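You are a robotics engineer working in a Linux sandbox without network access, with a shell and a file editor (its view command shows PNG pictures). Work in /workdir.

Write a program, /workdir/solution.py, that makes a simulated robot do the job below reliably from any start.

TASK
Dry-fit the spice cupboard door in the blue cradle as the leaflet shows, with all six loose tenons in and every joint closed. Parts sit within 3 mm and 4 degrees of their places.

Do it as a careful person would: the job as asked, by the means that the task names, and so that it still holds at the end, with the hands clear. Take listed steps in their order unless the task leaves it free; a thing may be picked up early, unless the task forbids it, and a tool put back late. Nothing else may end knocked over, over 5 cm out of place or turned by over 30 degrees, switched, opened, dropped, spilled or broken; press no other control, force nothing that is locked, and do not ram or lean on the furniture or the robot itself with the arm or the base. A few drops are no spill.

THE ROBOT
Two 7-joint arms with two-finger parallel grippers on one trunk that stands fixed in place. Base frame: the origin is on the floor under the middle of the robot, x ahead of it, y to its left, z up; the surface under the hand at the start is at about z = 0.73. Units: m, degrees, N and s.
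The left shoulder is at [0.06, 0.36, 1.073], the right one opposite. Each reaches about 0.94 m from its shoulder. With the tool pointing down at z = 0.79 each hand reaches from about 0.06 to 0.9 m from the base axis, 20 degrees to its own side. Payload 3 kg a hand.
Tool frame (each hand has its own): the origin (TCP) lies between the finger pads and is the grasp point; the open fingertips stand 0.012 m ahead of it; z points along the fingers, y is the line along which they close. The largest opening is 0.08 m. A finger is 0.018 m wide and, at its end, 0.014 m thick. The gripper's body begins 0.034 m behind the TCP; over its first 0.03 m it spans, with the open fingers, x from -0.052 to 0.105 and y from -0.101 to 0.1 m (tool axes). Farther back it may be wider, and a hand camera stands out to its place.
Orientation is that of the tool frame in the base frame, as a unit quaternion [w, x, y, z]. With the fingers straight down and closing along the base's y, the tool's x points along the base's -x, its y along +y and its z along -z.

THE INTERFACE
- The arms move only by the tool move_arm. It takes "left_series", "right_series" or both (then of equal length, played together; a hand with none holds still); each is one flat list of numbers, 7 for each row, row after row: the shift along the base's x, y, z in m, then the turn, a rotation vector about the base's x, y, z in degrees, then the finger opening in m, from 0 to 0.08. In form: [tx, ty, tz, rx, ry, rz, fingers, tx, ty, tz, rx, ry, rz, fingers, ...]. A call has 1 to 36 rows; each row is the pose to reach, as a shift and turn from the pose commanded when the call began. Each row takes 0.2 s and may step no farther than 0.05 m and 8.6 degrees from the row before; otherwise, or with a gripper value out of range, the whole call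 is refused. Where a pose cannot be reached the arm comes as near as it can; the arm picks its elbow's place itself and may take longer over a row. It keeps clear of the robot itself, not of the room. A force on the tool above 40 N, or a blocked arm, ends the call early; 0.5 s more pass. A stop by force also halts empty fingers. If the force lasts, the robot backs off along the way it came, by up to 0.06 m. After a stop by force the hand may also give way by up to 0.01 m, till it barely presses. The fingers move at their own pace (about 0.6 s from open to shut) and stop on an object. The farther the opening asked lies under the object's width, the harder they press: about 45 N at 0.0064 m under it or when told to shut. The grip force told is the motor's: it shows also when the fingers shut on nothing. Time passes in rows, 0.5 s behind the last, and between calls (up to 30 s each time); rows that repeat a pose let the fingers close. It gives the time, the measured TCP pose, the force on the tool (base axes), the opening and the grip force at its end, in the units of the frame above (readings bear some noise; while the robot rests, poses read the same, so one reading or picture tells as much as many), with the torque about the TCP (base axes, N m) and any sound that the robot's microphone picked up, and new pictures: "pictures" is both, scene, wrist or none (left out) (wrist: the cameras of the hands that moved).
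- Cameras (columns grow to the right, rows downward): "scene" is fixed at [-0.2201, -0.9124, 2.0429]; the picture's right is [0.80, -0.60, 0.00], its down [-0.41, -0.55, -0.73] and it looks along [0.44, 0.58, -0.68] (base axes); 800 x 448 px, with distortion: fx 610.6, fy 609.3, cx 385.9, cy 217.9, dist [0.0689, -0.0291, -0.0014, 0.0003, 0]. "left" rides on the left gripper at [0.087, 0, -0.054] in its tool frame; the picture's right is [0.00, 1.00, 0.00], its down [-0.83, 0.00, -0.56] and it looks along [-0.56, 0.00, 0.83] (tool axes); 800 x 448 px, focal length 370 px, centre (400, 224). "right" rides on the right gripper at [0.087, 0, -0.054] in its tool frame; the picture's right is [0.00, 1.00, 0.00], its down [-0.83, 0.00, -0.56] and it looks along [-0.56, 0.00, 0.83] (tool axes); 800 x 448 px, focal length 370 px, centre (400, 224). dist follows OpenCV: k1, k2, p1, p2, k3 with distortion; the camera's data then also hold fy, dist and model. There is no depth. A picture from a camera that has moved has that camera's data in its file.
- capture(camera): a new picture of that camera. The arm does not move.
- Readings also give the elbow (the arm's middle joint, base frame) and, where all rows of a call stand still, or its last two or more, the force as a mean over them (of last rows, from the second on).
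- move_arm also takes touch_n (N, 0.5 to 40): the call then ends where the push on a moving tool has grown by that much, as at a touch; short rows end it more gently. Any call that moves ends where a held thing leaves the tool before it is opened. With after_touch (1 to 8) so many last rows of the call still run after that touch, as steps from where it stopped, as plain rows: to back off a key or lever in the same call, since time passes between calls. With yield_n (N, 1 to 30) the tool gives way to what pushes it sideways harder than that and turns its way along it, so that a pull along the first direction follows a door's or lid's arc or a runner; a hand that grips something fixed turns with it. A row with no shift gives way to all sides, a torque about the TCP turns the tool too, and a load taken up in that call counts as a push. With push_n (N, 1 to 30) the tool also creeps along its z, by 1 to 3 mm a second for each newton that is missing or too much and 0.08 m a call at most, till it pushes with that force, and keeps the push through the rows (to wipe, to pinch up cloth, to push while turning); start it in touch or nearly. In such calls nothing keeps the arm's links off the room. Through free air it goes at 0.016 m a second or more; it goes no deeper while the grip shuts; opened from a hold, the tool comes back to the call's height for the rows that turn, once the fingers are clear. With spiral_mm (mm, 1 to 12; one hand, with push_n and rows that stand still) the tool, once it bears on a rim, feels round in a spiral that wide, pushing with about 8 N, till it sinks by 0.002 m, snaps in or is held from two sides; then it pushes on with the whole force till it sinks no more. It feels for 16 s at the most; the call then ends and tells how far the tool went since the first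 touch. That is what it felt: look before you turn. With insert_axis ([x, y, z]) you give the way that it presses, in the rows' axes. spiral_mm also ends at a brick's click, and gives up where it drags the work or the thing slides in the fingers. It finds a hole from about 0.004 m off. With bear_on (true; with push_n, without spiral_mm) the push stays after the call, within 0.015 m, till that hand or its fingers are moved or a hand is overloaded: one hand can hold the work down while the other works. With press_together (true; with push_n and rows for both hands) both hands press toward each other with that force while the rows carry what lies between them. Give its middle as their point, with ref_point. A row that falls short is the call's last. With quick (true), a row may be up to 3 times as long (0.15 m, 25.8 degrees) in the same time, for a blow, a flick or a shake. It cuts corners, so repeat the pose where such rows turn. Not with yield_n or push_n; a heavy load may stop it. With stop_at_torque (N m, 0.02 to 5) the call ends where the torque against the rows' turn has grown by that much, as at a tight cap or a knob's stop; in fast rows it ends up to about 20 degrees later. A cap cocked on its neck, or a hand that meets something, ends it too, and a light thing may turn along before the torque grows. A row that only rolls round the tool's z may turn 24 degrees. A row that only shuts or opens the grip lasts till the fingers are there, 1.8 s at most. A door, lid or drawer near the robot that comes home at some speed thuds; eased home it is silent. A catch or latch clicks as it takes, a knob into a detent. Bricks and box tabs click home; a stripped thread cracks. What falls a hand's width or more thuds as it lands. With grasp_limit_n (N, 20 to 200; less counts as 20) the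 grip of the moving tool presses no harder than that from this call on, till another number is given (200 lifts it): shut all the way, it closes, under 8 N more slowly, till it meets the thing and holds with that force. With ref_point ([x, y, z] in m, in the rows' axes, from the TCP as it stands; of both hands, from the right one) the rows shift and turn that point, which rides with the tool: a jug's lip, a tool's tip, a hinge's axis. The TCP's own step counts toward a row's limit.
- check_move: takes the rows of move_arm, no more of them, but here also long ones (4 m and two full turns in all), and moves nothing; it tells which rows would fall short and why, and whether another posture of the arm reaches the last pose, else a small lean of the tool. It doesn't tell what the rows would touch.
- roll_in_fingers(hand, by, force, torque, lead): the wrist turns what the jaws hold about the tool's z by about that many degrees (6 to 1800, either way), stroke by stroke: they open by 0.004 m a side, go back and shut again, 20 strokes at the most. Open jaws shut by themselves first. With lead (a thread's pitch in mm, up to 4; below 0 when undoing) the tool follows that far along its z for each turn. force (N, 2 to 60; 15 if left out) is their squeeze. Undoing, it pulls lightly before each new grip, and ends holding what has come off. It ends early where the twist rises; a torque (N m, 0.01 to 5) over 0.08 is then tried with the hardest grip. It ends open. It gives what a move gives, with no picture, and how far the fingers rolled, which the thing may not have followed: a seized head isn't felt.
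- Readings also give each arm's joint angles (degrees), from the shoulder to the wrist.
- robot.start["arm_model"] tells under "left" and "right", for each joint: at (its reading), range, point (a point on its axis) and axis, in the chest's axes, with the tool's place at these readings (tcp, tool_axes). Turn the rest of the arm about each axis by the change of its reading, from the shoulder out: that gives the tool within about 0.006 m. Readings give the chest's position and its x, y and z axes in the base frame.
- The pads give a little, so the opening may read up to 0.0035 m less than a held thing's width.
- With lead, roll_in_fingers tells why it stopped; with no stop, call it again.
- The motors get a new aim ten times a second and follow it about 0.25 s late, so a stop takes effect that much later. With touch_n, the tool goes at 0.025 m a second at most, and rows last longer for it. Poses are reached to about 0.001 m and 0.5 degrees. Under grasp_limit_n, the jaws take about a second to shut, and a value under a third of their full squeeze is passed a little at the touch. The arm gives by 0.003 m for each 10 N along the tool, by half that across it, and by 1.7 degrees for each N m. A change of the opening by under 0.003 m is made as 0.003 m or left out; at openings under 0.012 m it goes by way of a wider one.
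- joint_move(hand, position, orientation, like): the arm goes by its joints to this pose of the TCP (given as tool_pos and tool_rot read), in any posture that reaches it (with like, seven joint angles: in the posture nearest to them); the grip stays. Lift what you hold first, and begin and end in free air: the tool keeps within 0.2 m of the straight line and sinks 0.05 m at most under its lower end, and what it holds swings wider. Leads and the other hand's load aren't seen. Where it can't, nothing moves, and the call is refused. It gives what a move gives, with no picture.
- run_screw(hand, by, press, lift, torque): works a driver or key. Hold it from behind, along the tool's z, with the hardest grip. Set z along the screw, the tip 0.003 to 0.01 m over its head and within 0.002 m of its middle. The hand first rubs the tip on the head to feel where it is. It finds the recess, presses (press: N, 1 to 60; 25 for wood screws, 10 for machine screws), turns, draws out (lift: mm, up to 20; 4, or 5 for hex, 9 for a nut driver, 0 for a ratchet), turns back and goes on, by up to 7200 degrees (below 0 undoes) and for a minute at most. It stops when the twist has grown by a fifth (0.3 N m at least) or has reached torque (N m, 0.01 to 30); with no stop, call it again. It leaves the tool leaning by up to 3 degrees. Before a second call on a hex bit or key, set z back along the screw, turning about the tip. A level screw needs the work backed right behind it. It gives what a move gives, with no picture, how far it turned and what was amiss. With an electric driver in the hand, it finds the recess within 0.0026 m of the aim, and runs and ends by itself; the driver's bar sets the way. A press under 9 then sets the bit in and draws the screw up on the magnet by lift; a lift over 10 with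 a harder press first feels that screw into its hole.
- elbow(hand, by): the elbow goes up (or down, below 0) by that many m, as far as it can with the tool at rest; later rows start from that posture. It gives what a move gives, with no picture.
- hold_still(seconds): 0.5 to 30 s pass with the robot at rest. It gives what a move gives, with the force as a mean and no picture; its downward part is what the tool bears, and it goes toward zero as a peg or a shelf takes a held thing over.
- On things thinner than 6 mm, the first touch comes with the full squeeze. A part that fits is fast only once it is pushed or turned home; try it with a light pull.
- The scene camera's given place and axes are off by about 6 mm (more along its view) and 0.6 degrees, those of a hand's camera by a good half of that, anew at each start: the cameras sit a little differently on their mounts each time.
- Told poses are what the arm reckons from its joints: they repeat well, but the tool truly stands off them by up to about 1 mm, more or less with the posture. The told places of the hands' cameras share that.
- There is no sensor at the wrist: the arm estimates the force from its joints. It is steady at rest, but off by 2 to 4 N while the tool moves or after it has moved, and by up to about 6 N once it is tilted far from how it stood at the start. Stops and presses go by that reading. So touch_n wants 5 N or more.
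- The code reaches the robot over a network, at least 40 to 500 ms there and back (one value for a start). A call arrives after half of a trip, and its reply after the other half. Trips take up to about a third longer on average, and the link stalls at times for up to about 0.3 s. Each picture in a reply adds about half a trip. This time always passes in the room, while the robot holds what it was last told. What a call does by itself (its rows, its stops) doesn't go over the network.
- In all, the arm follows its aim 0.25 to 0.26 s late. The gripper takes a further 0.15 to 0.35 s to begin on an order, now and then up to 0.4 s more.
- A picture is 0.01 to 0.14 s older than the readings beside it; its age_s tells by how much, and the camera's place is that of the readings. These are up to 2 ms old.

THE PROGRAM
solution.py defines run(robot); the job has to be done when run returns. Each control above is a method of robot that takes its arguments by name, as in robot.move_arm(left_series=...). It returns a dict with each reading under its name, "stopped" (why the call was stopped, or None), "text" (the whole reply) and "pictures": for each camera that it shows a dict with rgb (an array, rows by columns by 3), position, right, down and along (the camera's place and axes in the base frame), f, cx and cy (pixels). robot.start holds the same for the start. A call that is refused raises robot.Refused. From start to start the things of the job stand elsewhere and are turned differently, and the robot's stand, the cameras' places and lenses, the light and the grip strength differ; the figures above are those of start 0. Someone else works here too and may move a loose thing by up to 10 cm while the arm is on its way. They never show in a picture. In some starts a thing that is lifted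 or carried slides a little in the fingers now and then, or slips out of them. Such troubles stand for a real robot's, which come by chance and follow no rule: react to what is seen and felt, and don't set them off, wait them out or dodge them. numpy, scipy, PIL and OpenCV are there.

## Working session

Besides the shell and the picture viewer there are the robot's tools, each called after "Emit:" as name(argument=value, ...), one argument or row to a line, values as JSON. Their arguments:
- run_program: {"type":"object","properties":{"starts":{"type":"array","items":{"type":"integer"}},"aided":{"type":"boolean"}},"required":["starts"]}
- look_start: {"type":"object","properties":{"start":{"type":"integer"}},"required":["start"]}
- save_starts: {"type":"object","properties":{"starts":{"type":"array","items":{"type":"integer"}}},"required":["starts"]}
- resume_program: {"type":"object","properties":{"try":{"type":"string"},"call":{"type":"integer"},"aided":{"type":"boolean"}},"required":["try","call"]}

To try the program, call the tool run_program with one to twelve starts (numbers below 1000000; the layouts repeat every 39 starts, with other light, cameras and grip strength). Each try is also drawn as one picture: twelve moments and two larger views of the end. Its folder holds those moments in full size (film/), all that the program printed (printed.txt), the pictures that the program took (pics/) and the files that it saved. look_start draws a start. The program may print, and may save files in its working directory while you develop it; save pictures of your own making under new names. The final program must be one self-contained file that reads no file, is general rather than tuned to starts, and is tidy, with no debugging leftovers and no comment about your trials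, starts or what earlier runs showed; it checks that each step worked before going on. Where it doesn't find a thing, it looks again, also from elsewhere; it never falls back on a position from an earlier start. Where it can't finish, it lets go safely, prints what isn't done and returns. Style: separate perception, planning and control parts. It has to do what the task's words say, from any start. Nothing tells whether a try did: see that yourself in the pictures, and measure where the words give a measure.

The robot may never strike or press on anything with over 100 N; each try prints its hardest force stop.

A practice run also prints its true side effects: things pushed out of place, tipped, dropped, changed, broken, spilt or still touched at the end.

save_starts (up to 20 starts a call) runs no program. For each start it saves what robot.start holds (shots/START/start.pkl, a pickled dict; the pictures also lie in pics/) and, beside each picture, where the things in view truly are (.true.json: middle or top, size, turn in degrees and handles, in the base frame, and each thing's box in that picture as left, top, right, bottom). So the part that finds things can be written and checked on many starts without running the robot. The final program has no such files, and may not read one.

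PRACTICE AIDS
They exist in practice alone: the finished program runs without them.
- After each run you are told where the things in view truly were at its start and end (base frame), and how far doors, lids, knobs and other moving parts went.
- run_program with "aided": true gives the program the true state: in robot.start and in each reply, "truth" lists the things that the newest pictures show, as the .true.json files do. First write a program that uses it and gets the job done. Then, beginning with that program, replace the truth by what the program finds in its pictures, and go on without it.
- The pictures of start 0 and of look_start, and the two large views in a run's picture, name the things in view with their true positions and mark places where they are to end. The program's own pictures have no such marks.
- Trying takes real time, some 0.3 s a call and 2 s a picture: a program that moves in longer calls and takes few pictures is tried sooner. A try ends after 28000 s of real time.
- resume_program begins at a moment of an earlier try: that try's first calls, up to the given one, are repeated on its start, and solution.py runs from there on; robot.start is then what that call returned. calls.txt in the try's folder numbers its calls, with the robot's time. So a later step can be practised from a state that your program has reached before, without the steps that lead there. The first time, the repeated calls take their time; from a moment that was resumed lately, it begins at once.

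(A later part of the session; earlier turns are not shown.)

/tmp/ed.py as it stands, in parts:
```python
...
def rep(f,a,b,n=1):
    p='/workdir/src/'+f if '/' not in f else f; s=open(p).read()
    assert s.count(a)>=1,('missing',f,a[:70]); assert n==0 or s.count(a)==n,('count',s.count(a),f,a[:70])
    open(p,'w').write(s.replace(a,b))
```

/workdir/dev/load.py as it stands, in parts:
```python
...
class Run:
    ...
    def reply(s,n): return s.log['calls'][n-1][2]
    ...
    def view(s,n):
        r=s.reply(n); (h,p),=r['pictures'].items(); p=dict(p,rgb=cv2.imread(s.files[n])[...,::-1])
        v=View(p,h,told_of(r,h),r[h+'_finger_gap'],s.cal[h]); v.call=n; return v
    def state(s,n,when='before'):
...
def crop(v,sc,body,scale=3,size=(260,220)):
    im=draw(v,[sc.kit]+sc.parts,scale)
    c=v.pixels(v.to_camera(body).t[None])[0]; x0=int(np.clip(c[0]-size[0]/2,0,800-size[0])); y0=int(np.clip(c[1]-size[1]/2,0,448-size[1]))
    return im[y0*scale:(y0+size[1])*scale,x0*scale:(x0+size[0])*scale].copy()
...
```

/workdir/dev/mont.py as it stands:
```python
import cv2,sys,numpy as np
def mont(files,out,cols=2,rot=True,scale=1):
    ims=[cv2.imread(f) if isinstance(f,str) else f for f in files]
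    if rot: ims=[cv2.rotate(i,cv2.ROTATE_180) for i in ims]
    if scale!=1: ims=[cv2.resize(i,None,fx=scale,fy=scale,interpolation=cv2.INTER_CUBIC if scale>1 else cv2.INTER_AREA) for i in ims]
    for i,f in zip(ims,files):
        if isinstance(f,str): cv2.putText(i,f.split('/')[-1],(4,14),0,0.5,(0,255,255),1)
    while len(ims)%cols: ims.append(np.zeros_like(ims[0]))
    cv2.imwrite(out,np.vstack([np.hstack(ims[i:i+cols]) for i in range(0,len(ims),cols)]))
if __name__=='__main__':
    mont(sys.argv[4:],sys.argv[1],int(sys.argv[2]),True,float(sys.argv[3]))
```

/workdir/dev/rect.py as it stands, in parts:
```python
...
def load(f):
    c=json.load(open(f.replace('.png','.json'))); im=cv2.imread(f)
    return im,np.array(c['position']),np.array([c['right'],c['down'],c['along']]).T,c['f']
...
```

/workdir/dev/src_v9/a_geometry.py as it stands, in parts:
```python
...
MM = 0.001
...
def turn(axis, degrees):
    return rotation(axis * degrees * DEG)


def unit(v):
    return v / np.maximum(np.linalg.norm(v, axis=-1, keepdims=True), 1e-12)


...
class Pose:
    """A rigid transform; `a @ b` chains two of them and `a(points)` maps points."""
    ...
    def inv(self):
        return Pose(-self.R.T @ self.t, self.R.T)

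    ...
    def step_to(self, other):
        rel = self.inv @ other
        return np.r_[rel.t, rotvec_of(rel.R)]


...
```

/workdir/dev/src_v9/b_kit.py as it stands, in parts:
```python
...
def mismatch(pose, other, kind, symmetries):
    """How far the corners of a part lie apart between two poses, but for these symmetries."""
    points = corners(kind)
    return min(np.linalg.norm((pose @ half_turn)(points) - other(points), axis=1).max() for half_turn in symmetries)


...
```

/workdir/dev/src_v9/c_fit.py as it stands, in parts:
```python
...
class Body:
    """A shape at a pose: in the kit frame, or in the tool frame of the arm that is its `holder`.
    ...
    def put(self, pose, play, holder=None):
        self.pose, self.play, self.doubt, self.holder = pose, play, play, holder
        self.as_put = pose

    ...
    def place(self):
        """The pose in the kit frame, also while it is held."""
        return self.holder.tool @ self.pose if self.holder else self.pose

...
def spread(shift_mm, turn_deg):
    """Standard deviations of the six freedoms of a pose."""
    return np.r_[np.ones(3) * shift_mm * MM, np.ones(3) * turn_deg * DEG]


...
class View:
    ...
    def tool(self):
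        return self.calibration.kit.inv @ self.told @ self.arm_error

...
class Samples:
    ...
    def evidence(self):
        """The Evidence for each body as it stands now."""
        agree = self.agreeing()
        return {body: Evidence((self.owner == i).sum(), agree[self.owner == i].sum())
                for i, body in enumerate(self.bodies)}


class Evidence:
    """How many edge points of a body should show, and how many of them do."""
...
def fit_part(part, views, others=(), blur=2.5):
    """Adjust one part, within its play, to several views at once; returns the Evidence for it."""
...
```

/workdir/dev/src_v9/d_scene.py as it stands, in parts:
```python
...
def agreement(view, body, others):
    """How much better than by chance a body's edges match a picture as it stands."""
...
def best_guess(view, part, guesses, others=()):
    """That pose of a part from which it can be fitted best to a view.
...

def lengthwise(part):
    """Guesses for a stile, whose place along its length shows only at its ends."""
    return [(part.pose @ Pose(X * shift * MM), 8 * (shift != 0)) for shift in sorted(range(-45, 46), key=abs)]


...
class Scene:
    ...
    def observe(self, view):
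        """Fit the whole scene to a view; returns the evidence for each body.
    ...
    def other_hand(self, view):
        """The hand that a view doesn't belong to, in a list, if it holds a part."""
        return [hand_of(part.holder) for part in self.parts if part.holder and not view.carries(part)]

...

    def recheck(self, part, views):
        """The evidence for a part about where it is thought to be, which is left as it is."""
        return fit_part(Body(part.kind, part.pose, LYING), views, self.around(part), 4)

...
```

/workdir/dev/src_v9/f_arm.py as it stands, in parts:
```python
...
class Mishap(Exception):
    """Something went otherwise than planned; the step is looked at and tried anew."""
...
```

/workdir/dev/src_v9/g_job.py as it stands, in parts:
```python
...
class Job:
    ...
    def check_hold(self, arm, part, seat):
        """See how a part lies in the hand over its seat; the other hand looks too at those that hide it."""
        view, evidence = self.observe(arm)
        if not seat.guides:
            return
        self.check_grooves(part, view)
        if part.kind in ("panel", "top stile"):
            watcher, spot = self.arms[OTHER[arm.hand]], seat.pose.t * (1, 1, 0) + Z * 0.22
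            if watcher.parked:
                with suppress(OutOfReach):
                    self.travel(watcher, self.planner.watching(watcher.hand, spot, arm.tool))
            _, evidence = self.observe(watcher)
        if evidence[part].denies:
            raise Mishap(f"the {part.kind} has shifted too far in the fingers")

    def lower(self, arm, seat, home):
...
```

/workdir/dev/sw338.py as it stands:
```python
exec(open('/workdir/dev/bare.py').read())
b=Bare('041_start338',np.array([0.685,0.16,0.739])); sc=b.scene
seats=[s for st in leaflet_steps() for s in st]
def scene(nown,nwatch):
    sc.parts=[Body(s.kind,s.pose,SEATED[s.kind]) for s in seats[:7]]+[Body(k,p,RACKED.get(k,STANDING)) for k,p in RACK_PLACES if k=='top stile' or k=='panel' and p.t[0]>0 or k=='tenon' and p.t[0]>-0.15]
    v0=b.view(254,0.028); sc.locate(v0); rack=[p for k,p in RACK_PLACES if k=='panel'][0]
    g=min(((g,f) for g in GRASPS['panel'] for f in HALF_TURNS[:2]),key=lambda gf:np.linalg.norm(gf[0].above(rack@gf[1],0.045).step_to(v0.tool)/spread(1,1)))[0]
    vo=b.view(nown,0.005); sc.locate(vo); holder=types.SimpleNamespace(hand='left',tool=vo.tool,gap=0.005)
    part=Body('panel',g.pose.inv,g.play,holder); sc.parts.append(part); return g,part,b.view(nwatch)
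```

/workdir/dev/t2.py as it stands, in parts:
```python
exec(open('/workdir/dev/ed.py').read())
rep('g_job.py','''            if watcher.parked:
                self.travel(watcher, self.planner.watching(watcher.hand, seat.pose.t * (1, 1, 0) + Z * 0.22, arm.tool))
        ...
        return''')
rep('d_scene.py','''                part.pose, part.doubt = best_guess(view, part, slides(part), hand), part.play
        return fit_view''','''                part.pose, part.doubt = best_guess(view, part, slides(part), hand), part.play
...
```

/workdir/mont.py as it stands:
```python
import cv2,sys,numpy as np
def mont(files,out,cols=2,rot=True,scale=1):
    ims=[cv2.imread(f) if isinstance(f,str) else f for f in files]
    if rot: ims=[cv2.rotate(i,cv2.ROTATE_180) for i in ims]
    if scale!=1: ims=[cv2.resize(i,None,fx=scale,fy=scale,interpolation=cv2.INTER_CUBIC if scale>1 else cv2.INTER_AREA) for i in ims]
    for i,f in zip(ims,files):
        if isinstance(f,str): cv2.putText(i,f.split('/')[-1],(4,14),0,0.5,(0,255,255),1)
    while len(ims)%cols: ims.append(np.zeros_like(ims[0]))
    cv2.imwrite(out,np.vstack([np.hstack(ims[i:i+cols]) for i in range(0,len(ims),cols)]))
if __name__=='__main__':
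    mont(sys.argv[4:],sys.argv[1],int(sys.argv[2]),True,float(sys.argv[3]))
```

View /workdir/v/t.png

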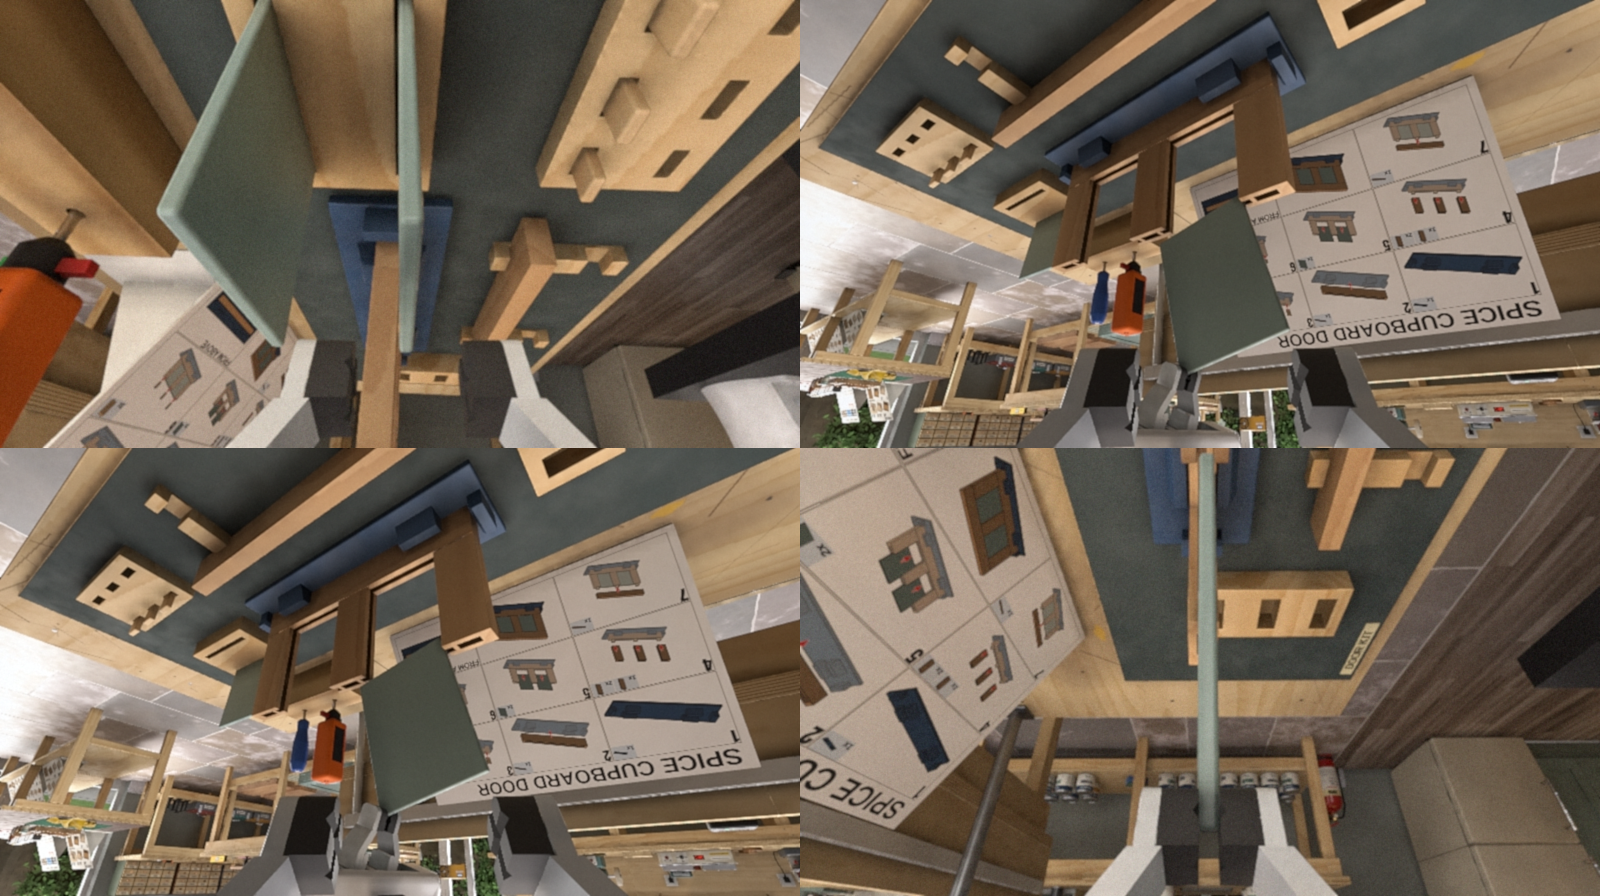

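```bash
cd /workdir; export OMP_NUM_THREADS=1 OPENBLAS_NUM_THREADS=1; sed -n 30,60p dev/load.py; grep -n "class Body" -A62 src/c_fit.py src/b_kit.py | cut -d- -f3- | head -80; grep -n GRIP_DEPTHS src/b_kit.py
```

```text
    def picture_calls(s): return [i+1 for i,c in enumerate(s.log['calls']) if c[2]['pictures']]
    def view(s,n):
        r=s.reply(n); (h,p),=r['pictures'].items(); p=dict(p,rgb=cv2.imread(s.files[n])[...,::-1])
        v=View(p,h,told_of(r,h),r[h+'_finger_gap'],s.cal[h]); v.call=n; return v
    def state(s,n,when='before'):
        l=s.looks[n]; v=s.view(n); sc=Scene(); sc.parts=[]; focus=[]
        s.cal[v.hand].mount=Pose(*l['mount']); s.cal[v.hand].kit=Pose(*l['kit'])
        for k,p,play,holder,f,*more in l[when]:
            b=Body(k,Pose(*p),play); sc.parts.append(b)
            if holder: b.holder=types.SimpleNamespace(hand=holder,tool=v.tool) if isinstance(holder,str) else types.SimpleNamespace(hand=holder[0],tool=Pose(*holder[1]))
            if holder and not isinstance(holder,str): b.as_put=Pose(*holder[2])
            if more: b.doubt=more[0]
            if f: focus.append(b)
        if when=='after': v.arm_error=Pose(*l['arm_error'])
        return v,sc,focus
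def crop(v,sc,body,scale=3,size=(260,220)):
    im=draw(v,[sc.kit]+sc.parts,scale)
    c=v.pixels(v.to_camera(body).t[None])[0]; x0=int(np.clip(c[0]-size[0]/2,0,800-size[0])); y0=int(np.clip(c[1]-size[1]/2,0,448-size[1]))
    return im[y0*scale:(y0+size[1])*scale,x0*scale:(x0+size[0])*scale].copy()
def replay_search(run,i):
    s=run.log['searches'][i]; sc=Scene(); sc.parts=[Body(k,Pose(*p),play) for k,p,play in s['parts']]; sc.missing=list(s['missing']); sc.leaflet.pose=Pose(*s['leaflet'])
    def views(s):
        out=[run.view(n) for n in s['calls']]
        for v,e in zip(out,s['errors']): v.arm_error=Pose(*e)
        return out
    if i:
        s0=run.log['searches'][1 if run.log['searches'][1]['calls']==run.log['searches'][0]['calls'] and i>1 else 0]; sc0=Scene(); sc0.leaflet.pose=sc.leaflet.pose
        sc0.parts=[Body(k,Pose(*p),play) for k,p,play in run.log['plans'][0]['parts'] and [x[:3] for x in run.log['plans'][0]['parts']]]; sc.first_maps=sc0.edge_maps(views(s0))
    return sc,views(s),(s['args'] or [EVERYWHERE])[0]
def replay_plan(run,i):
    p=run.log['plans'][i]; sc=Scene(); sc.missing=[]; sc.leaflet.pose=Pose(*p['leaflet']); sc.parts=[]; loose=[]
src/c_fit.py:6:class Body:
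    """A shape at a pose: in the kit frame, or in the tool frame of the arm that is its `holder`.

    `play` tells how far, in its own axes, a touch may shift it, and `doubt` how far it may be off now.
    """

    def __init__(self, kind, pose, play=None, holder=None):
        self.kind, self.shape = kind, SHAPES[kind]
        self.put(pose, play, holder)

    def put(self, pose, play, holder=None):
        self.pose, self.play, self.doubt, self.holder = pose, play, play, holder
        self.as_put = pose

    def unsettle(self, share=1.0):
        self.doubt = np.maximum(self.doubt, share * self.play)

    @property
    def place(self):
        """The pose in the kit frame, also while it is held."""
        return self.holder.tool @ self.pose if self.holder else self.pose

    @property
    def is_creased(self):
        """A raised panel's narrow sides catch the light, so their inner borders may show better than its outline."""
        return self.kind == "panel" and self.holder is not None


def hand_of(arm):
    """An arm's hand as a body, which hides things from the other hand's camera."""
    hand = Body("fingertips", Pose(), holder=arm)
    hand.shape = hand_shape(arm.gap, arm.gap)
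    return hand


class Calibration:
    """What is known of one arm: its camera's true mount, where it sees the kit, and its `errors` at some poses."""

    def __init__(self, told_mount):
        self.told_mount = told_mount
        self.start_from(Pose((0, 0, TABLE_HEIGHT + BOARD_THICKNESS * MM)))

    def start_from(self, kit):
        self.mount, self.kit = self.told_mount, kit
        self.errors = []
        self.doubt()

    def doubt(self):
        self.covariance = np.diag(np.r_[spread((3, 3, 4), 0.4), spread((8, 8, 3), (0.2, 0.2, 1.5))] ** 2)

    def error_near(self, told):
        """The arm's likely error at a pose, and the doubt of that, from the nearest pose at which it is known."""
        kept, error, doubt = 0, Pose(), ARM_ERROR
        for other, *known in self.errors:
            nearness = np.exp(-np.sum((other.step_to(told) / spread(250, 50)) ** 2))
            if nearness > 0.97 * kept:
                kept, (error, doubt) = nearness, known
        return (Pose().nudged(kept * Pose().step_to(error)),
                np.sqrt((kept * doubt) ** 2 + (1 - kept ** 2) * ARM_ERROR ** 2 + (0.15 * ARM_ERROR) ** 2))


def spread(shift_mm, turn_deg):
    """Standard deviations of the six freedoms of a pose."""
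9:GRIP_DEPTHS = {kind: 16.3 * MM if kind == "tenon" else 26 * MM for kind in SIZES}
```

```bash
cd /workdir; export OMP_NUM_THREADS=1 OPENBLAS_NUM_THREADS=1; cat > /tmp/p.py <<'E'
exec(open('/workdir/dev/load.py').read())
r=Run('043_start402'); ims=[]
for n in (241,244):
    v,sc,focus=r.state(n,'after'); part=[p for p in sc.parts if p.holder][0]; part.holder.gap=0.005
    ims.append(crop(v,sc,part,2,(330,300)))
    down=unit(-part.holder.tool.R[2]*(1,0,1)); side=np.cross(down,Y); res=[]
    for sl,sd,sw in itertools.product(range(-4,26,2),range(-12,13,3),range(-24,25,2)):
        b=Body('panel',Pose((down*sl+side*sd)*MM,turn(Y,sw))@part.as_put,part.play,part.holder); res.append((agreement(v,b,()),sl,sd,sw,b))
    res.sort(key=lambda x:-x[0]); print('play',part.play/spread(1,1))
    for a,sl,sd,sw,b in res[:5]:
        e=fit_part(b,[v],()); print(n,round(a,1),sl,sd,sw,e.points,round(e.share,2),part.as_put.step_to(b.pose)/spread(1,1),b.place.t*1000,round(b.place.lean,1))
    part.pose=res[0][4].pose; ims.append(crop(v,sc,part,2,(330,300)))
cv2.imwrite('/workdir/v/t.png',np.vstack([np.hstack(ims[:2]),np.hstack(ims[2:])]))
E
python3 /tmp/p.py
```

```text
play [0.8 0.4 0.5 0.3 1.  0.3]
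241 -27.6 16 6 0 192 0.33 [  6.35  -0.05 -16.11   0.     0.03  -0.01] [  0.01  75.19 260.59] 0.3
241 -28.2 16 6 14 184 0.38 [ -8.9    0.09 -19.97   0.07  14.79  -0.08] [ -0.18  59.96 256.67] 14.6
241 -29.5 16 0 0 188 0.37 [ -0.51   0.05 -15.57   0.04   0.75  -0.08] [ -0.11  68.33 261.1 ] 0.5
241 -29.9 16 3 14 183 0.41 [-11.12  -0.18 -19.86   0.12  14.49  -0.1 ] [  0.08  57.74 256.77] 14.3
241 -30.7 14 6 16 183 0.37 [-10.61   0.11 -19.31   0.04  15.28  -0.05] [ -0.21  58.24 257.32] 15.0
play [0.8 0.4 0.5 0.3 1.  0.3]
244 -26.2 16 6 14 182 0.39 [ -8.13   0.11 -20.47   0.13  14.66  -0.03] [ -0.96  61.56 250.89] 14.1
244 -29.3 14 3 16 179 0.35 [-12.56  -0.13 -19.44   0.17  15.35  -0.02] [ -0.73  57.13 251.87] 14.8
244 -30.6 16 9 16 182 0.36 [ -7.24   0.02 -20.8    0.17  14.82  -0.02] [ -0.86  62.45 250.56] 14.3
244 -30.8 14 6 16 182 0.35 [-10.37   0.18 -19.64   0.09  15.73  -0.09] [ -1.04  59.32 251.69] 15.2
244 -31.6 14 6 18 181 0.32 [-12.94   0.   -19.24   0.07  15.73  -0.01] [ -0.87  56.74 252.07] 15.2
```

View /workdir/v/t.png

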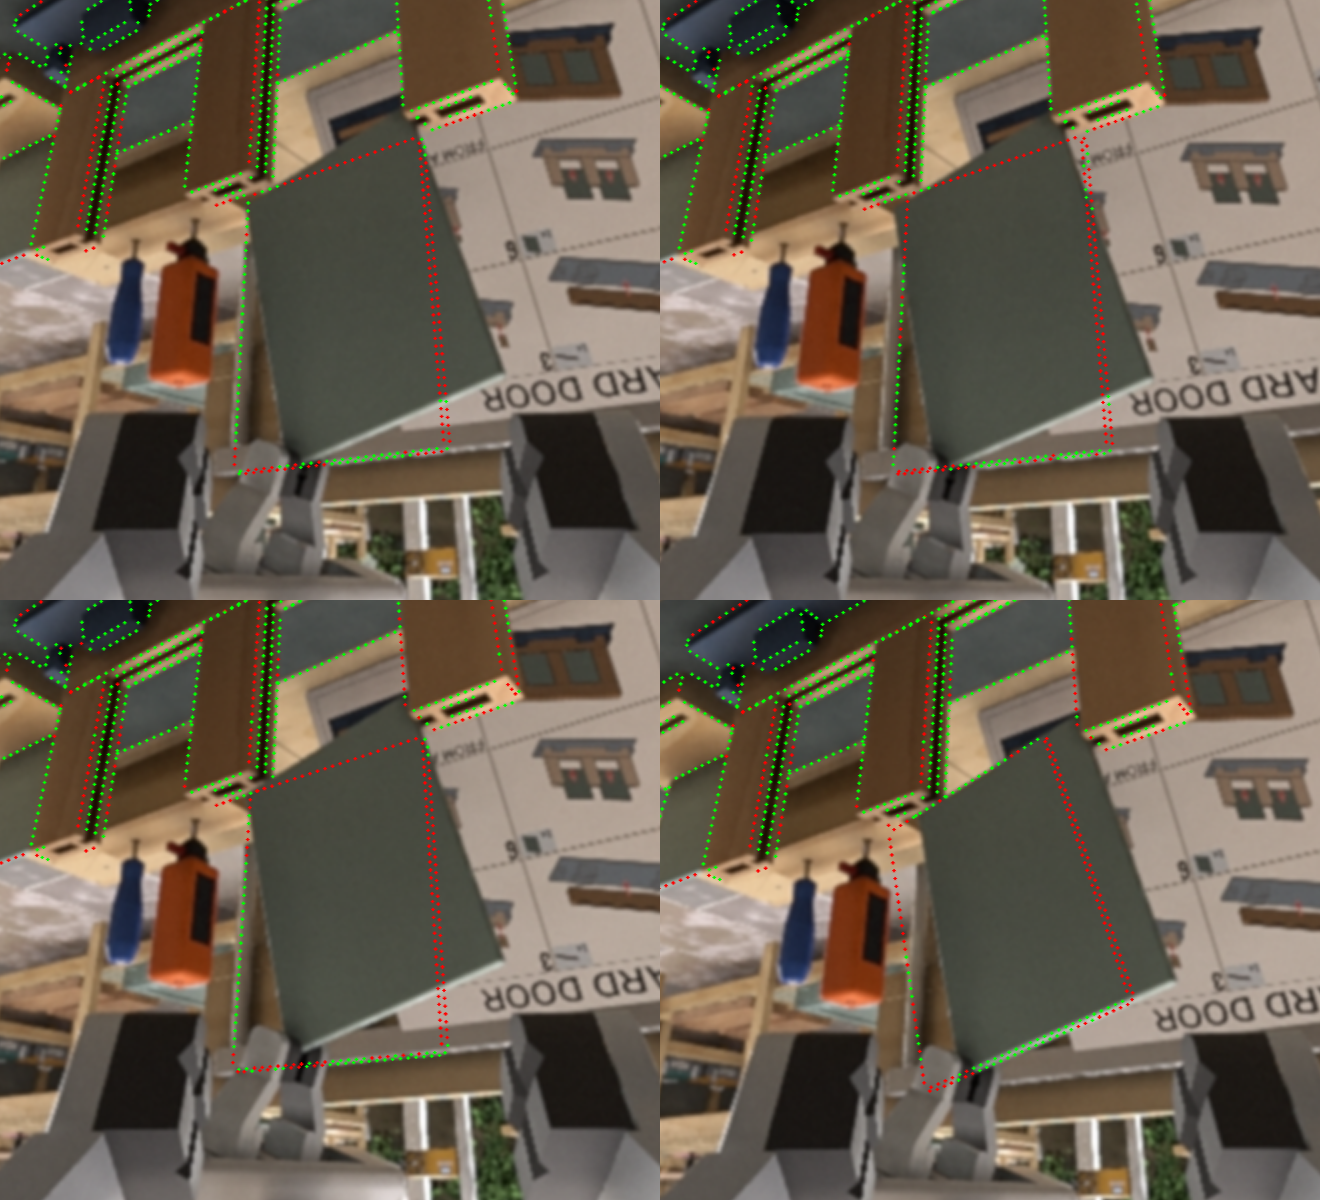

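```bash
cd /workdir; export OMP_NUM_THREADS=1 OPENBLAS_NUM_THREADS=1; cat > /tmp/p.py <<'E'
exec(open('/workdir/dev/load.py').read())
r=Run('043_start402'); ims=[]
for n in (241,244):
    v,sc,focus=r.state(n,'after'); part=[p for p in sc.parts if p.holder][0]; part.holder.gap=0.005
    down=unit(-part.holder.tool.R[2]*(1,0,1)); side=np.cross(down,Y); res=[]; t0=time.time()
    for sl,sd,sw in itertools.product(range(4,30,2),range(0,40,2),range(8,22,2)):
        b=Body('panel',Pose((down*sl+side*sd)*MM,turn(Y,sw))@part.as_put,part.play,part.holder); res.append((agreement(v,b,()),sl,sd,sw,b))
    res.sort(key=lambda x:-x[0]); print(len(res),time.time()-t0,'down',down,'side',side,'tcp in panel at first',part.as_put.inv.t*1000)
    for a,sl,sd,sw,b in res[:3]:
        e=fit_part(b,[v],()); print(n,round(a,1),sl,sd,sw,e.points,round(e.share,2),'tcp in panel',b.pose.inv.t*1000,b.place.t*1000,round(b.place.lean,1))
    part.pose=res[0][4].pose; ims.append(crop(v,sc,part,2,(330,300)))
cv2.imwrite('/workdir/v/t.png',np.hstack(ims[:2]))
E
python3 /tmp/p.py; grep -h "SLID" runs/0[2-4]*/log.txt | grep -E "panel" | cut -c1-150 | head -30
```

```text
1820 3.216534376144409 down [0.35 0.   0.94] side [-0.94  0.    0.35] tcp in panel at first [-25.32   0.    57.  ]
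241 19.4 20 26 14 188 0.64 tcp in panel [-55.82   0.28  70.42] [  0.    80.28 251.71] 14.0
241 17.0 22 26 14 188 0.66 tcp in panel [-56.88   0.3   70.71] [  0.25  80.2  250.7 ] 14.8
241 10.0 20 28 16 188 0.68 tcp in panel [-56.91   0.13  69.97] [  0.01  80.47 251.43] 14.7
1820 3.2908177375793457 down [ 0.35 -0.    0.94] side [-0.94  0.    0.35] tcp in panel at first [-25.32   0.    57.  ]
244 25.0 22 26 14 186 0.65 tcp in panel [-56.75   0.39  71.22] [ -0.61  81.26 245.25] 14.1
244 18.1 20 26 14 188 0.7 tcp in panel [-56.1    0.19  70.78] [ -0.92  81.39 246.14] 13.7
244 13.1 22 28 16 186 0.63 tcp in panel [-56.85   0.35  71.07] [ -0.61  81.15 245.27] 14.3
        SLID HELD panel 148/0.41 at[  1.2  74.4 252.4] moved[  4.5   0.  -25.1   0.1  -3.4   0. ]
        SLID HELD panel 147/0.42 at[  0.6  68.1 260.8] moved[  3.2  -0.  -21.1   0.   -2.    0. ]
        SLID HELD panel 120/0.49 at[  0.8  74.2 229.4] moved[  1.2  -0.1 -25.4   0.1   0.2   0. ]
        SLID HELD panel 151/0.34 at[  0.2 -69.7 274.7] moved[ 1.8  0.1 -2.9  0.1 -1.8  0. ]
        SLID HELD panel 145/0.30 at[ -0.1 -70.5 256.6] moved[ 1.9 -0.  -2.   0.2 -2.9  0. ]
        SLID HELD panel 170/0.57 at[  0.2  68.7 262.9] moved[ -0.3   0.1 -14.   -0.1  -0.4  -0.1]
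        SLID HELD panel 169/0.59 at[ -0.1  69.3 263.2] moved[-1.2  0.  -7.1 -0.2  0.  -0.1]
        SLID HELD panel 150/0.76 at[  0.7 -72.2 275.3] moved[-0.3 -0.3 -2.3 -0.1  0.5 -0.1] err[-0.3 -0.2  0.3] yaw+0 tilt0
        SLID HELD panel 155/0.72 at[  0.3 -72.3 253.3] moved[ -0.   -0.2 -24.7   0.1   0.4  -0.1] err[ 0.3 -0.3  0.3] yaw-1 tilt0
        SLID HELD panel 156/0.75 at[ -0.8 -70.8 257.5] moved[  1.3   0.  -23.7   0.    0.4  -0. ] err[-0.8  0.2  1.5] yaw-0 tilt0
        SLID HELD panel 146/0.77 at[  0.6 -72.2 276.5] moved[-0.6 -0.1 -1.8  0.1  0.1 -0. ] err[-0.4 -0.2  0.5] yaw-0 tilt0
        SLID HELD panel 150/0.73 at[  0.4  69.9 275.6] moved[-0.3 -0.4 -2.  -0.   0.2  0.1] err[-0.6 -1.1  0.6] yaw+0 tilt0
        SLID HELD panel 145/0.73 at[ -1.1  71.5 255.9] moved[ 0.  -0.5 -2.  -0.   0.1  0.1] err[-0.1 -0.5 -0.1] yaw+0 tilt1
        SLID HELD panel 148/0.79 at[  1.7  70.1 273.9] moved[ 0.8 -0.  -3.5  0.   0.4  0. ] err[-0.3  0.1  0.9] yaw-0 tilt0
        SLID HELD panel 144/0.69 at[ -0.1  69.5 255.9] moved[ 0.1 -0.2 -3.9 -0.1  0.2 -0. ] err[-0.1  0.5 -0.1] yaw+0 tilt0
        SLID HELD panel 149/0.74 at[ -0.  -72.1 276.1] moved[-0.2 -0.3 -1.7 -0.  -0.   0. ] err[-1.  -1.1  0.1] yaw-1 tilt0
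        SLID HELD panel 143/0.76 at[  1.  -70.3 256.3] moved[-0.2 -0.5 -1.9 -0.1  0.   0.1] err[-0.  -0.3  0.3] yaw-0 tilt0
        SLID HELD panel 149/0.71 at[  0.9 -71.4 276. ] moved[ 0.3 -0.3 -1.7  0.  -0.1  0. ] err[-0.1 -0.4  0. ] yaw-0 tilt0
        SLID HELD panel 143/0.71 at[  0.6 -69.6 255.8] moved[ 0.1 -0.2 -1.6 -0.   0.   0.1] err[-0.4 -0.6 -0.2] yaw+0 tilt0
        SLID HELD panel 149/0.77 at[  0.7 -70.3 276.6] moved[ 0.1 -0.3 -1.8 -0.   0.4  0. ] err[-0.3 -0.3  0.6] yaw-0 tilt0
        SLID HELD panel 143/0.66 at[  0.2 -69.3 256.2] moved[ 0.9 -0.3 -1.8 -0.  -0.2 -0.1] err[0.2 0.7 0.2] yaw-0 tilt0
        SLID HELD panel 149/0.68 at[  1.2 -72.4 275.9] moved[ 0.2 -0.1 -1.7  0.1  0.2 -0. ] err[ 0.2 -0.4 -0.1] yaw-0 tilt0
        SLID HELD panel 148/0.72 at[ -0.  -72.4 275.8] moved[ 0.5 -0.1 -2.   0.2  0.1 -0. ] err[-0.  -0.4  0.8] yaw-0 tilt0
        SLID HELD panel 142/0.69 at[ -1.  -71.5 256.1] moved[ 0.7  0.1 -1.6  0.1  0.2  0. ] err[-1.  -0.5  1.1] yaw-1 tilt0
        SLID HELD panel 147/0.81 at[  0.1 -70.7 275.7] moved[-0.3 -0.2 -1.8 -0.   0.1 -0.1] err[0.1 0.3 0.7] yaw-1 tilt0
        SLID HELD panel 153/0.73 at[  0.   69.9 255.9] moved[ -0.5  -0.4 -21.8  -0.    0.1   0.3] err[ 0.  -0.1 -0.1] yaw+0 tilt0
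        SLID HELD panel 154/0.69 at[  0.3  71.  256.9] moved[ -0.1  -0.4 -21.6   0.1   0.    0.3] err[-0.7 -0.   0.9] yaw-0 tilt0
        SLID HELD panel 139/0.75 at[  0.5 -71.8 254.6] moved[-0.5 -0.3 -2.   0.  -0.1  0.1] err[-0.5 -0.8  0.6] yaw-0 tilt1
        SLID HELD panel 149/0.85 at[  0.9 -71.7 275.7] moved[-0.5  0.1 -1.8  0.3  0.3 -0.2] err[-0.1  0.3  0.7] yaw-0 tilt0
        SLID HELD panel 151/0.75 at[  0.5  69.1 276.1] moved[ 0.3 -0.4 -1.7 -0.  -0.1  0.2] err[-0.5  0.1  0.1] yaw+0 tilt0
```

```bash
cd /workdir; export OMP_NUM_THREADS=1 OPENBLAS_NUM_THREADS=1; cat > /tmp/e.py <<'E'
exec(open('/workdir/dev/ed.py').read())
rep('d_scene.py','''def lengthwise(part):
''','''def swings(view, part, others):
    """Guesses for a held part that may have swung far in the fingers: at each swing, the place that suits a view."""
    def merit(pose):
        return agreement(view, Body(part.kind, pose, part.play, part.holder), others)

    yield part.pose, 0
    for swing in range(-44, 45, 2):
        pose = Pose(R=turn(Y, swing)) @ part.as_put
        for axis in (Z, X):
            pose = max((pose @ Pose(axis * shift * MM) for shift in range(-36, 37, 2)), key=merit)
        yield pose, 0


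def lengthwise(part):
''')
rep('d_scene.py','''    def recheck(self, part, views):
''','''    def catch_swing(self, part, view):
        """Tell whether a view shows a part in the other hand to have swung far; if so, take up that pose."""
        others = self.other_hand(view)
        swung = Body(part.kind, best_guess(view, part, swings(view, part, others), others), part.play, part.holder)
        if mismatch(swung.pose, part.pose, part.kind) < 4 * MM or not fit_part(swung, [view], others).confirms:
            return False
        part.put(swung.pose, part.play, part.holder)
        return True

    def recheck(self, part, views):
''')
E
python3 /tmp/e.py; grep -n "def mismatch" -A8 src/*.py | cut -d- -f3-; cat > dev/swingtest.py <<'E'
exec(open('/workdir/dev/load.py').read())
import re
normal=0
for d in sorted(glob.glob('/workdir/runs/0[2-4]*/log.pkl')):
    name=d.split('/')[-2]
    try: r=Run(name)
    except Exception: continue
    for l in r.log['looks']:
        for i,(st,e) in enumerate(zip(l['after'],l['evidence'])):
            if st[3] and not isinstance(st[3],str) and st[3][0]!=l['hand'] and st[0] in('panel','top stile') and e and e[0]:
                low=e[1]/e[0]<0.6; normal+=1
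                if low or normal%60==0:
                    try: v,sc,_=r.state(l['call'],'after')
                    except Exception as x: print(name,'skip'); continue
                    part=sc.parts[i]; part.holder.gap=0.005 if st[0]=='panel' else 0.021; old=part.pose; t0=time.time()
                    e0=fit_part(Body(part.kind,part.pose,part.play,part.holder),[v],sc.other_hand(v))
                    got=sc.catch_swing(part,v); e1=fit_part(Body(part.kind,part.pose,part.play,part.holder),[v],sc.other_hand(v))
                    print(name,l['call'],st[0],'logged %.2f now %.2f'%(e[1]/e[0],e0.share),got,'%.2f'%e1.share,(old.step_to(part.pose)/spread(1,1)).round() if got else '','%.0fs'%(time.time()-t0),flush=True)
print(normal)
E
timeout 560 python3 dev/swingtest.py
```

```text
src/b_kit.py:147:def mismatch(pose, other, kind, symmetries):
    """How far the corners of a part lie apart between two poses, but for these symmetries."""
    points = corners(kind)
    return min(np.linalg.norm((pose @ half_turn)(points) - other(points), axis=1).max() for half_turn in symmetries)


def standing(kind, x, y, floor, yaw=90.0):
    """The pose of a part that stands on a floor; millimetres."""
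    return upright(x * MM, y * MM, floor * MM + SIZES[kind][2] / 2, yaw)Traceback (most recent call last):
  File "/workdir/dev/swingtest.py", line 17, in <module>
    got=sc.catch_swing(part,v); e1=fit_part(Body(part.kind,part.pose,part.play,part.holder),[v],sc.other_hand(v))
  File "/workdir/src/d_scene.py", line 211, in catch_swing
    if mismatch(swung.pose, part.pose, part.kind) < 4 * MM or not fit_part(swung, [view], others).confirms:
       ~~~~~~~~^^^^^^^^^^^^^^^^^^^^^^^^^^^^^^^^^^
TypeError: mismatch() missing 1 required positional argument: 'symmetries'
```

```bash
cd /workdir; export OMP_NUM_THREADS=1 OPENBLAS_NUM_THREADS=1; cat > /tmp/e.py <<'E'
exec(open('/workdir/dev/ed.py').read())
rep('d_scene.py','''        if mismatch(swung.pose, part.pose, part.kind) < 4 * MM or not fit_part(swung, [view], others).confirms:
            return False
        part.put(swung.pose, part.play, part.holder)
        return True
''','''        has_swung = (mismatch(swung.pose, part.pose, part.kind, [Pose()]) > 4 * MM
                     and fit_part(swung, [view], others).confirms)
        if has_swung:
            part.put(swung.pose, part.play, part.holder)
        return has_swung
''')
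E
python3 /tmp/e.py; timeout 570 python3 dev/swingtest.py
```

```text
022_start212 377 panel logged 0.41 now 0.41 True 0.58 [ 1.  0. 19. -0. -9.  0.] 6s
022_start212 380 panel logged 0.42 now 0.43 True 0.59 [  4.   0.  10.  -0. -14.  -0.] 6s
022_start214 408 panel logged 0.46 now 0.49 False 0.49  6s
022_start214 411 panel logged 0.49 now 0.49 True 0.62 [-14.   0.   8.  -0.  16.  -0.] 5s
022_start217 400 panel logged 0.38 now 0.44 True 0.62 [ 19.   1.  15.   0. -15.  -0.] 5s
022_start217 403 panel logged 0.29 now 0.28 True 0.65 [ 20.   0.  37.  -0. -18.  -0.] 5s
022_start217 445 panel logged 0.47 now 0.75 False 0.75  6s
022_start218 424 panel logged 0.34 now 0.32 False 0.32  6s
022_start218 427 panel logged 0.30 now 0.31 False 0.31  6s
022_start220 490 panel logged 0.57 now 0.55 True 0.57 [ 8. -0. -0. -0. -0.  0.] 6s
022_start220 493 panel logged 0.59 now 0.60 False 0.60  6s
024_start226 515 top stile logged 0.57 now 0.59 True 0.98 [ 1. -1. 10. -1. -0.  0.] 7s
027_start238 263 panel logged 0.77 now 0.75 False 0.75  5s
027_start268 264 panel logged 0.81 now 0.79 False 0.79  5s
028_start245 338 panel logged 0.55 now 0.74 False 0.74  6s
028_start247 649 top stile logged 0.96 now 0.95 True 0.95 [-0.  1. -1. -0. -0. -0.] 6s
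035_start300 283 panel logged 0.66 now 0.69 True 0.72 [-0. -0. -0.  0. -1.  0.] 5s
042_start373 225 panel logged 0.84 now 0.83 False 0.83  6s
043_start390 305 panel logged 0.76 now 0.75 False 0.75  6s
043_start402 241 panel logged 0.36 now 0.37 True 0.69 [ 12.  -0. -10.   0.  13.   0.] 6s
043_start402 244 panel logged 0.33 now 0.35 True 0.73 [ 12.  -0. -15.   0.  14.   0.] 6s
043_start402 504 panel logged 0.82 now 0.81 False 0.81  6s
430
```

```bash
cd /workdir; export OMP_NUM_THREADS=1 OPENBLAS_NUM_THREADS=1; cat > /tmp/e.py <<'E'
exec(open('/workdir/dev/ed.py').read())
rep('d_scene.py','''    def catch_swing(self, part, view):
        """Tell whether a view shows a part in the other hand to have swung far; if so, take up that pose."""
''','''    def catch_swing(self, part, view, evidence):
        """Whether a part in the other hand fits a view clearly better if it has swung far; if so, take that pose."""
''')
rep('d_scene.py','''        has_swung = (mismatch(swung.pose, part.pose, part.kind, [Pose()]) > 4 * MM
                     and fit_part(swung, [view], others).confirms)
''','''        has_swung = (fit_part(swung, [view], others).share > max(evidence.share + 0.1, 0.5)
                     and mismatch(swung.pose, part.pose, part.kind, [Pose()]) > 4 * MM)
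''')
rep('g_job.py','''            _, evidence = self.observe(watcher)
        if evidence[part].denies:
            raise Mishap(f"the {part.kind} has shifted too far in the fingers")
''','''            view, evidence = self.observe(watcher)
            if not evidence[part].proves and self.scene.catch_swing(part, view, evidence[part]):
                raise Mishap(f"the {part.kind} has swung in the fingers")
        if evidence[part].denies:
            raise Mishap(f"the {part.kind} doesn't lie in the fingers as it was taken")
''')
E
python3 /tmp/e.py; awk 'length>120' src/*.py; cat > /tmp/p.py <<'E'
exec(open('/workdir/dev/load.py').read())
ims=[]
for name,n in (('022_start218',424),('022_start214',408),('022_start220',490)):
    r=Run(name); v,sc,focus=r.state(n,'after'); part=[p for p in sc.parts if p.holder][0]; part.holder.gap=0.005
    ims.append(crop(v,sc,part,2,(260,280)))
cv2.imwrite('/workdir/v/t.png',np.hstack(ims))
E
python3 /tmp/p.py; awk '$1>=415 && $1<=440 || (f && $1!~/^[0-9]+$/){print; f=1; next} {f=0}' runs/022_start218/log.txt | head -16 | cut -c1-170
```

```text
416    grip 0 gap 6.1 force 25.0
418 NOTE test drop panel at [  -7.6 -165.1  291. ]
419    !! None None ['heard: thud']
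419    grip 18 gap 18.1 force 0.0
420    !! None None ['heard: thud']
420    grip 0 gap 0.0 force 19.9
422    truth new: painted door panel [-163. -353.   35.] 89.0 71
422 look r tcp[  0.1 -71.4 334.7] arm[-0.   0.1 -1.8] kit 504/0.96
424 look l tcp[-211.6   76.8  385.1] arm[-0.6 -0.1 -0.2] kit 675/0.78
        SLID HELD panel 151/0.34 at[  0.2 -69.7 274.7] moved[ 1.8  0.1 -2.9  0.1 -1.8  0. ]
426 look r tcp[ -0.  -70.4 315.7] arm[-0.   0.  -1.9] kit 525/0.95
427 look l tcp[-211.7   77.   384.8] arm[-0.4 -0.1  0.1] kit 675/0.79
        SLID HELD panel 145/0.30 at[ -0.1 -70.5 256.6] moved[ 1.9 -0.  -2.   0.2 -2.9  0. ]
428    push 126.5 -> 126.4 off [-0.6 -0. ] F[1.2, 0.5, 0.0] at [ -0.3 -69.6]
430    push -3.0 -> -2.8 off [-1.  -0.8] F[0.8, 0.8, -0.1] at [ -0.3 -69.6]
431    push -3.3 -> -3.7 off [-0.4 -0.2] F[0.5, 1.0, 0.1] at [ -0.3 -69.6]
```

View /workdir/v/t.png

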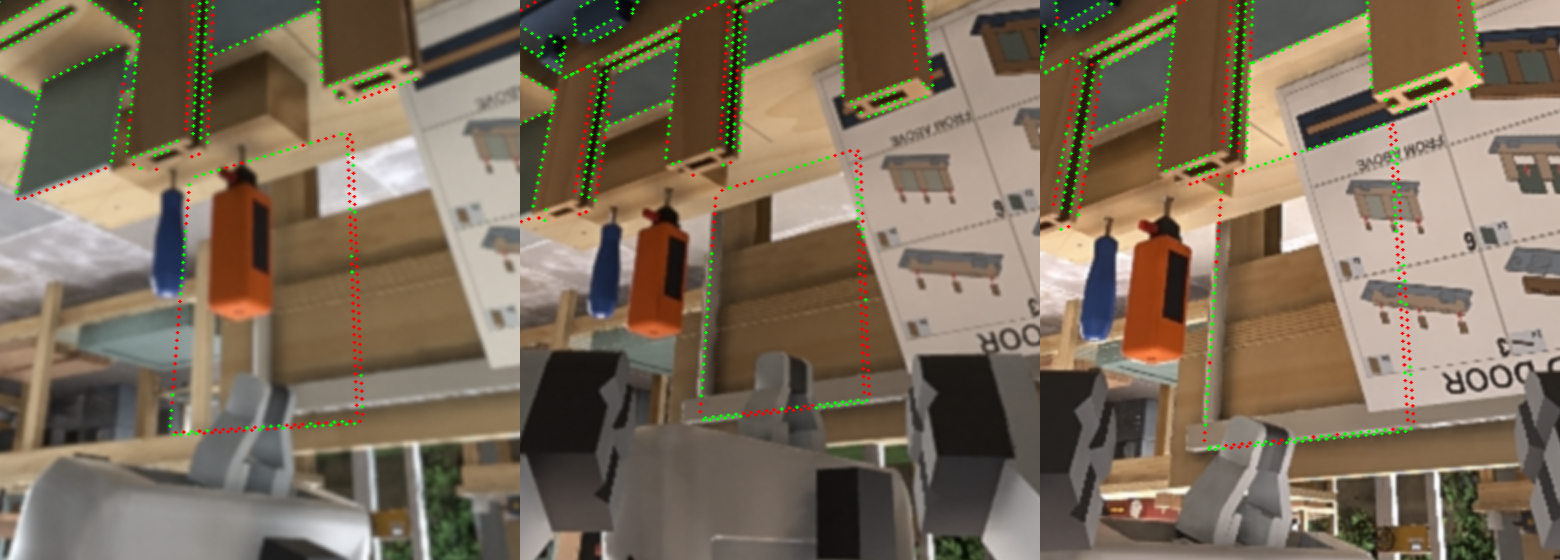

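```bash
cd /workdir; export OMP_NUM_THREADS=1 OPENBLAS_NUM_THREADS=1; cat > /tmp/e.py <<'E'
exec(open('/workdir/dev/ed.py').read())
rep('d_scene.py','''        has_swung = (fit_part(swung, [view], others).share > max(evidence.share + 0.1, 0.5)
                     and mismatch(swung.pose, part.pose, part.kind, [Pose()]) > 4 * MM)
''','''        fit = fit_part(swung, [view], others)
        has_swung = (fit.proves and fit.share > evidence.share + 0.2
                     and mismatch(swung.pose, part.pose, part.kind, [Pose()]) > 4 * MM)
''')
E
python3 /tmp/e.py; cat > dev/swingtest.py <<'E'
exec(open('/workdir/dev/load.py').read())
tot=0; out=[]; shares=[]
for d in sorted(glob.glob('/workdir/runs/0[2-4]*/log.pkl')):
    name=d.split('/')[-2]
    try: r=Run(name)
    except Exception: continue
    for l in r.log['looks']:
        for i,(st,e) in enumerate(zip(l['after'],l['evidence'])):
            if st[3] and not isinstance(st[3],str) and st[3][0]!=l['hand'] and st[0] in('panel','top stile') and e and e[0]:
                gap=r.reply(l['call'])[st[3][0]+'_finger_gap']; ev=Evidence(*e); tot+=1
                if gap>0.002 and st[0]=='panel': shares.append(ev.share)
                if not ev.proves:
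                    v,sc,_=r.state(l['call'],'after'); part=sc.parts[i]; part.holder.gap=gap; old=part.pose
                    got=sc.catch_swing(part,v,ev)
                    out.append('%s/%d%s %.2f %s'%(name[4:].replace('start',name[:3]+'_'),l['call'],'' if gap>0.002 else '(empty)',ev.share,(old.step_to(part.pose)/spread(1,1)).round() if got else '-'))
print(tot,np.percentile(shares,[0,2,5,25,50,100])); print('; '.join(out))
E
timeout 570 python3 dev/swingtest.py; cat > /tmp/q.py <<'E'
exec(open('/workdir/dev/sw338.py').read())
import inspect
for own,w in ((256,257),(258,259)):
    try:
        g,part,v=scene(own,w); ev=sc.observe(v)[part]; old=part.pose; print(own,w,v.hand,'%.2f'%ev.share,sc.catch_swing(part,v,ev),(old.step_to(part.pose)/spread(1,1)).round())
    except Exception as x: print(own,w,repr(x))
print([(n,b.files[n].split('_')[-1][0]) for n in sorted(b.files) if 250<n<275])
E
timeout 200 python3 /tmp/q.py
```

```text
430 [0.33 0.64 0.66 0.72 0.75 0.89]
022_212/377(empty) 0.41 -; 022_212/380(empty) 0.42 -; 022_214/408(empty) 0.46 -; 022_214/411(empty) 0.49 -; 022_217/400(empty) 0.38 -; 022_217/403(empty) 0.29 [ 20.   0.  37.  -0. -18.  -0.]; 022_217/445 0.47 [ 1.  0. -0. -0.  2. -0.]; 022_218/424(empty) 0.34 -; 022_218/427(empty) 0.30 -; 022_220/490(empty) 0.57 -; 022_220/493(empty) 0.59 -; 024_226/515 0.57 [ 1. -1. 10. -1. -0.  0.]; 027_265/332 0.65 -; 028_243/396 0.64 -; 028_245/338 0.55 -; 028_245/364 0.62 -; 028_245/367 0.64 -; 035_294/252 0.66 -; 035_304/270 0.66 -; 043_389/260 0.64 -; 043_399/261 0.65 -; 043_402/241 0.36 [ 12.  -0. -10.   0.  13.   0.]; 043_402/244 0.33 [ 12.  -0. -15.   0.  14.   0.]
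left [8, 10, 13, 16, 19, 21] 5720 0.88
right [28, 30, 33, 36, 38] 4800 0.86
256 257 KeyError(256)
258 259 KeyError(258)
[(252, 'l'), (254, 'l'), (261, 'l'), (263, 'r'), (265, 'l'), (266, 'r')]
```

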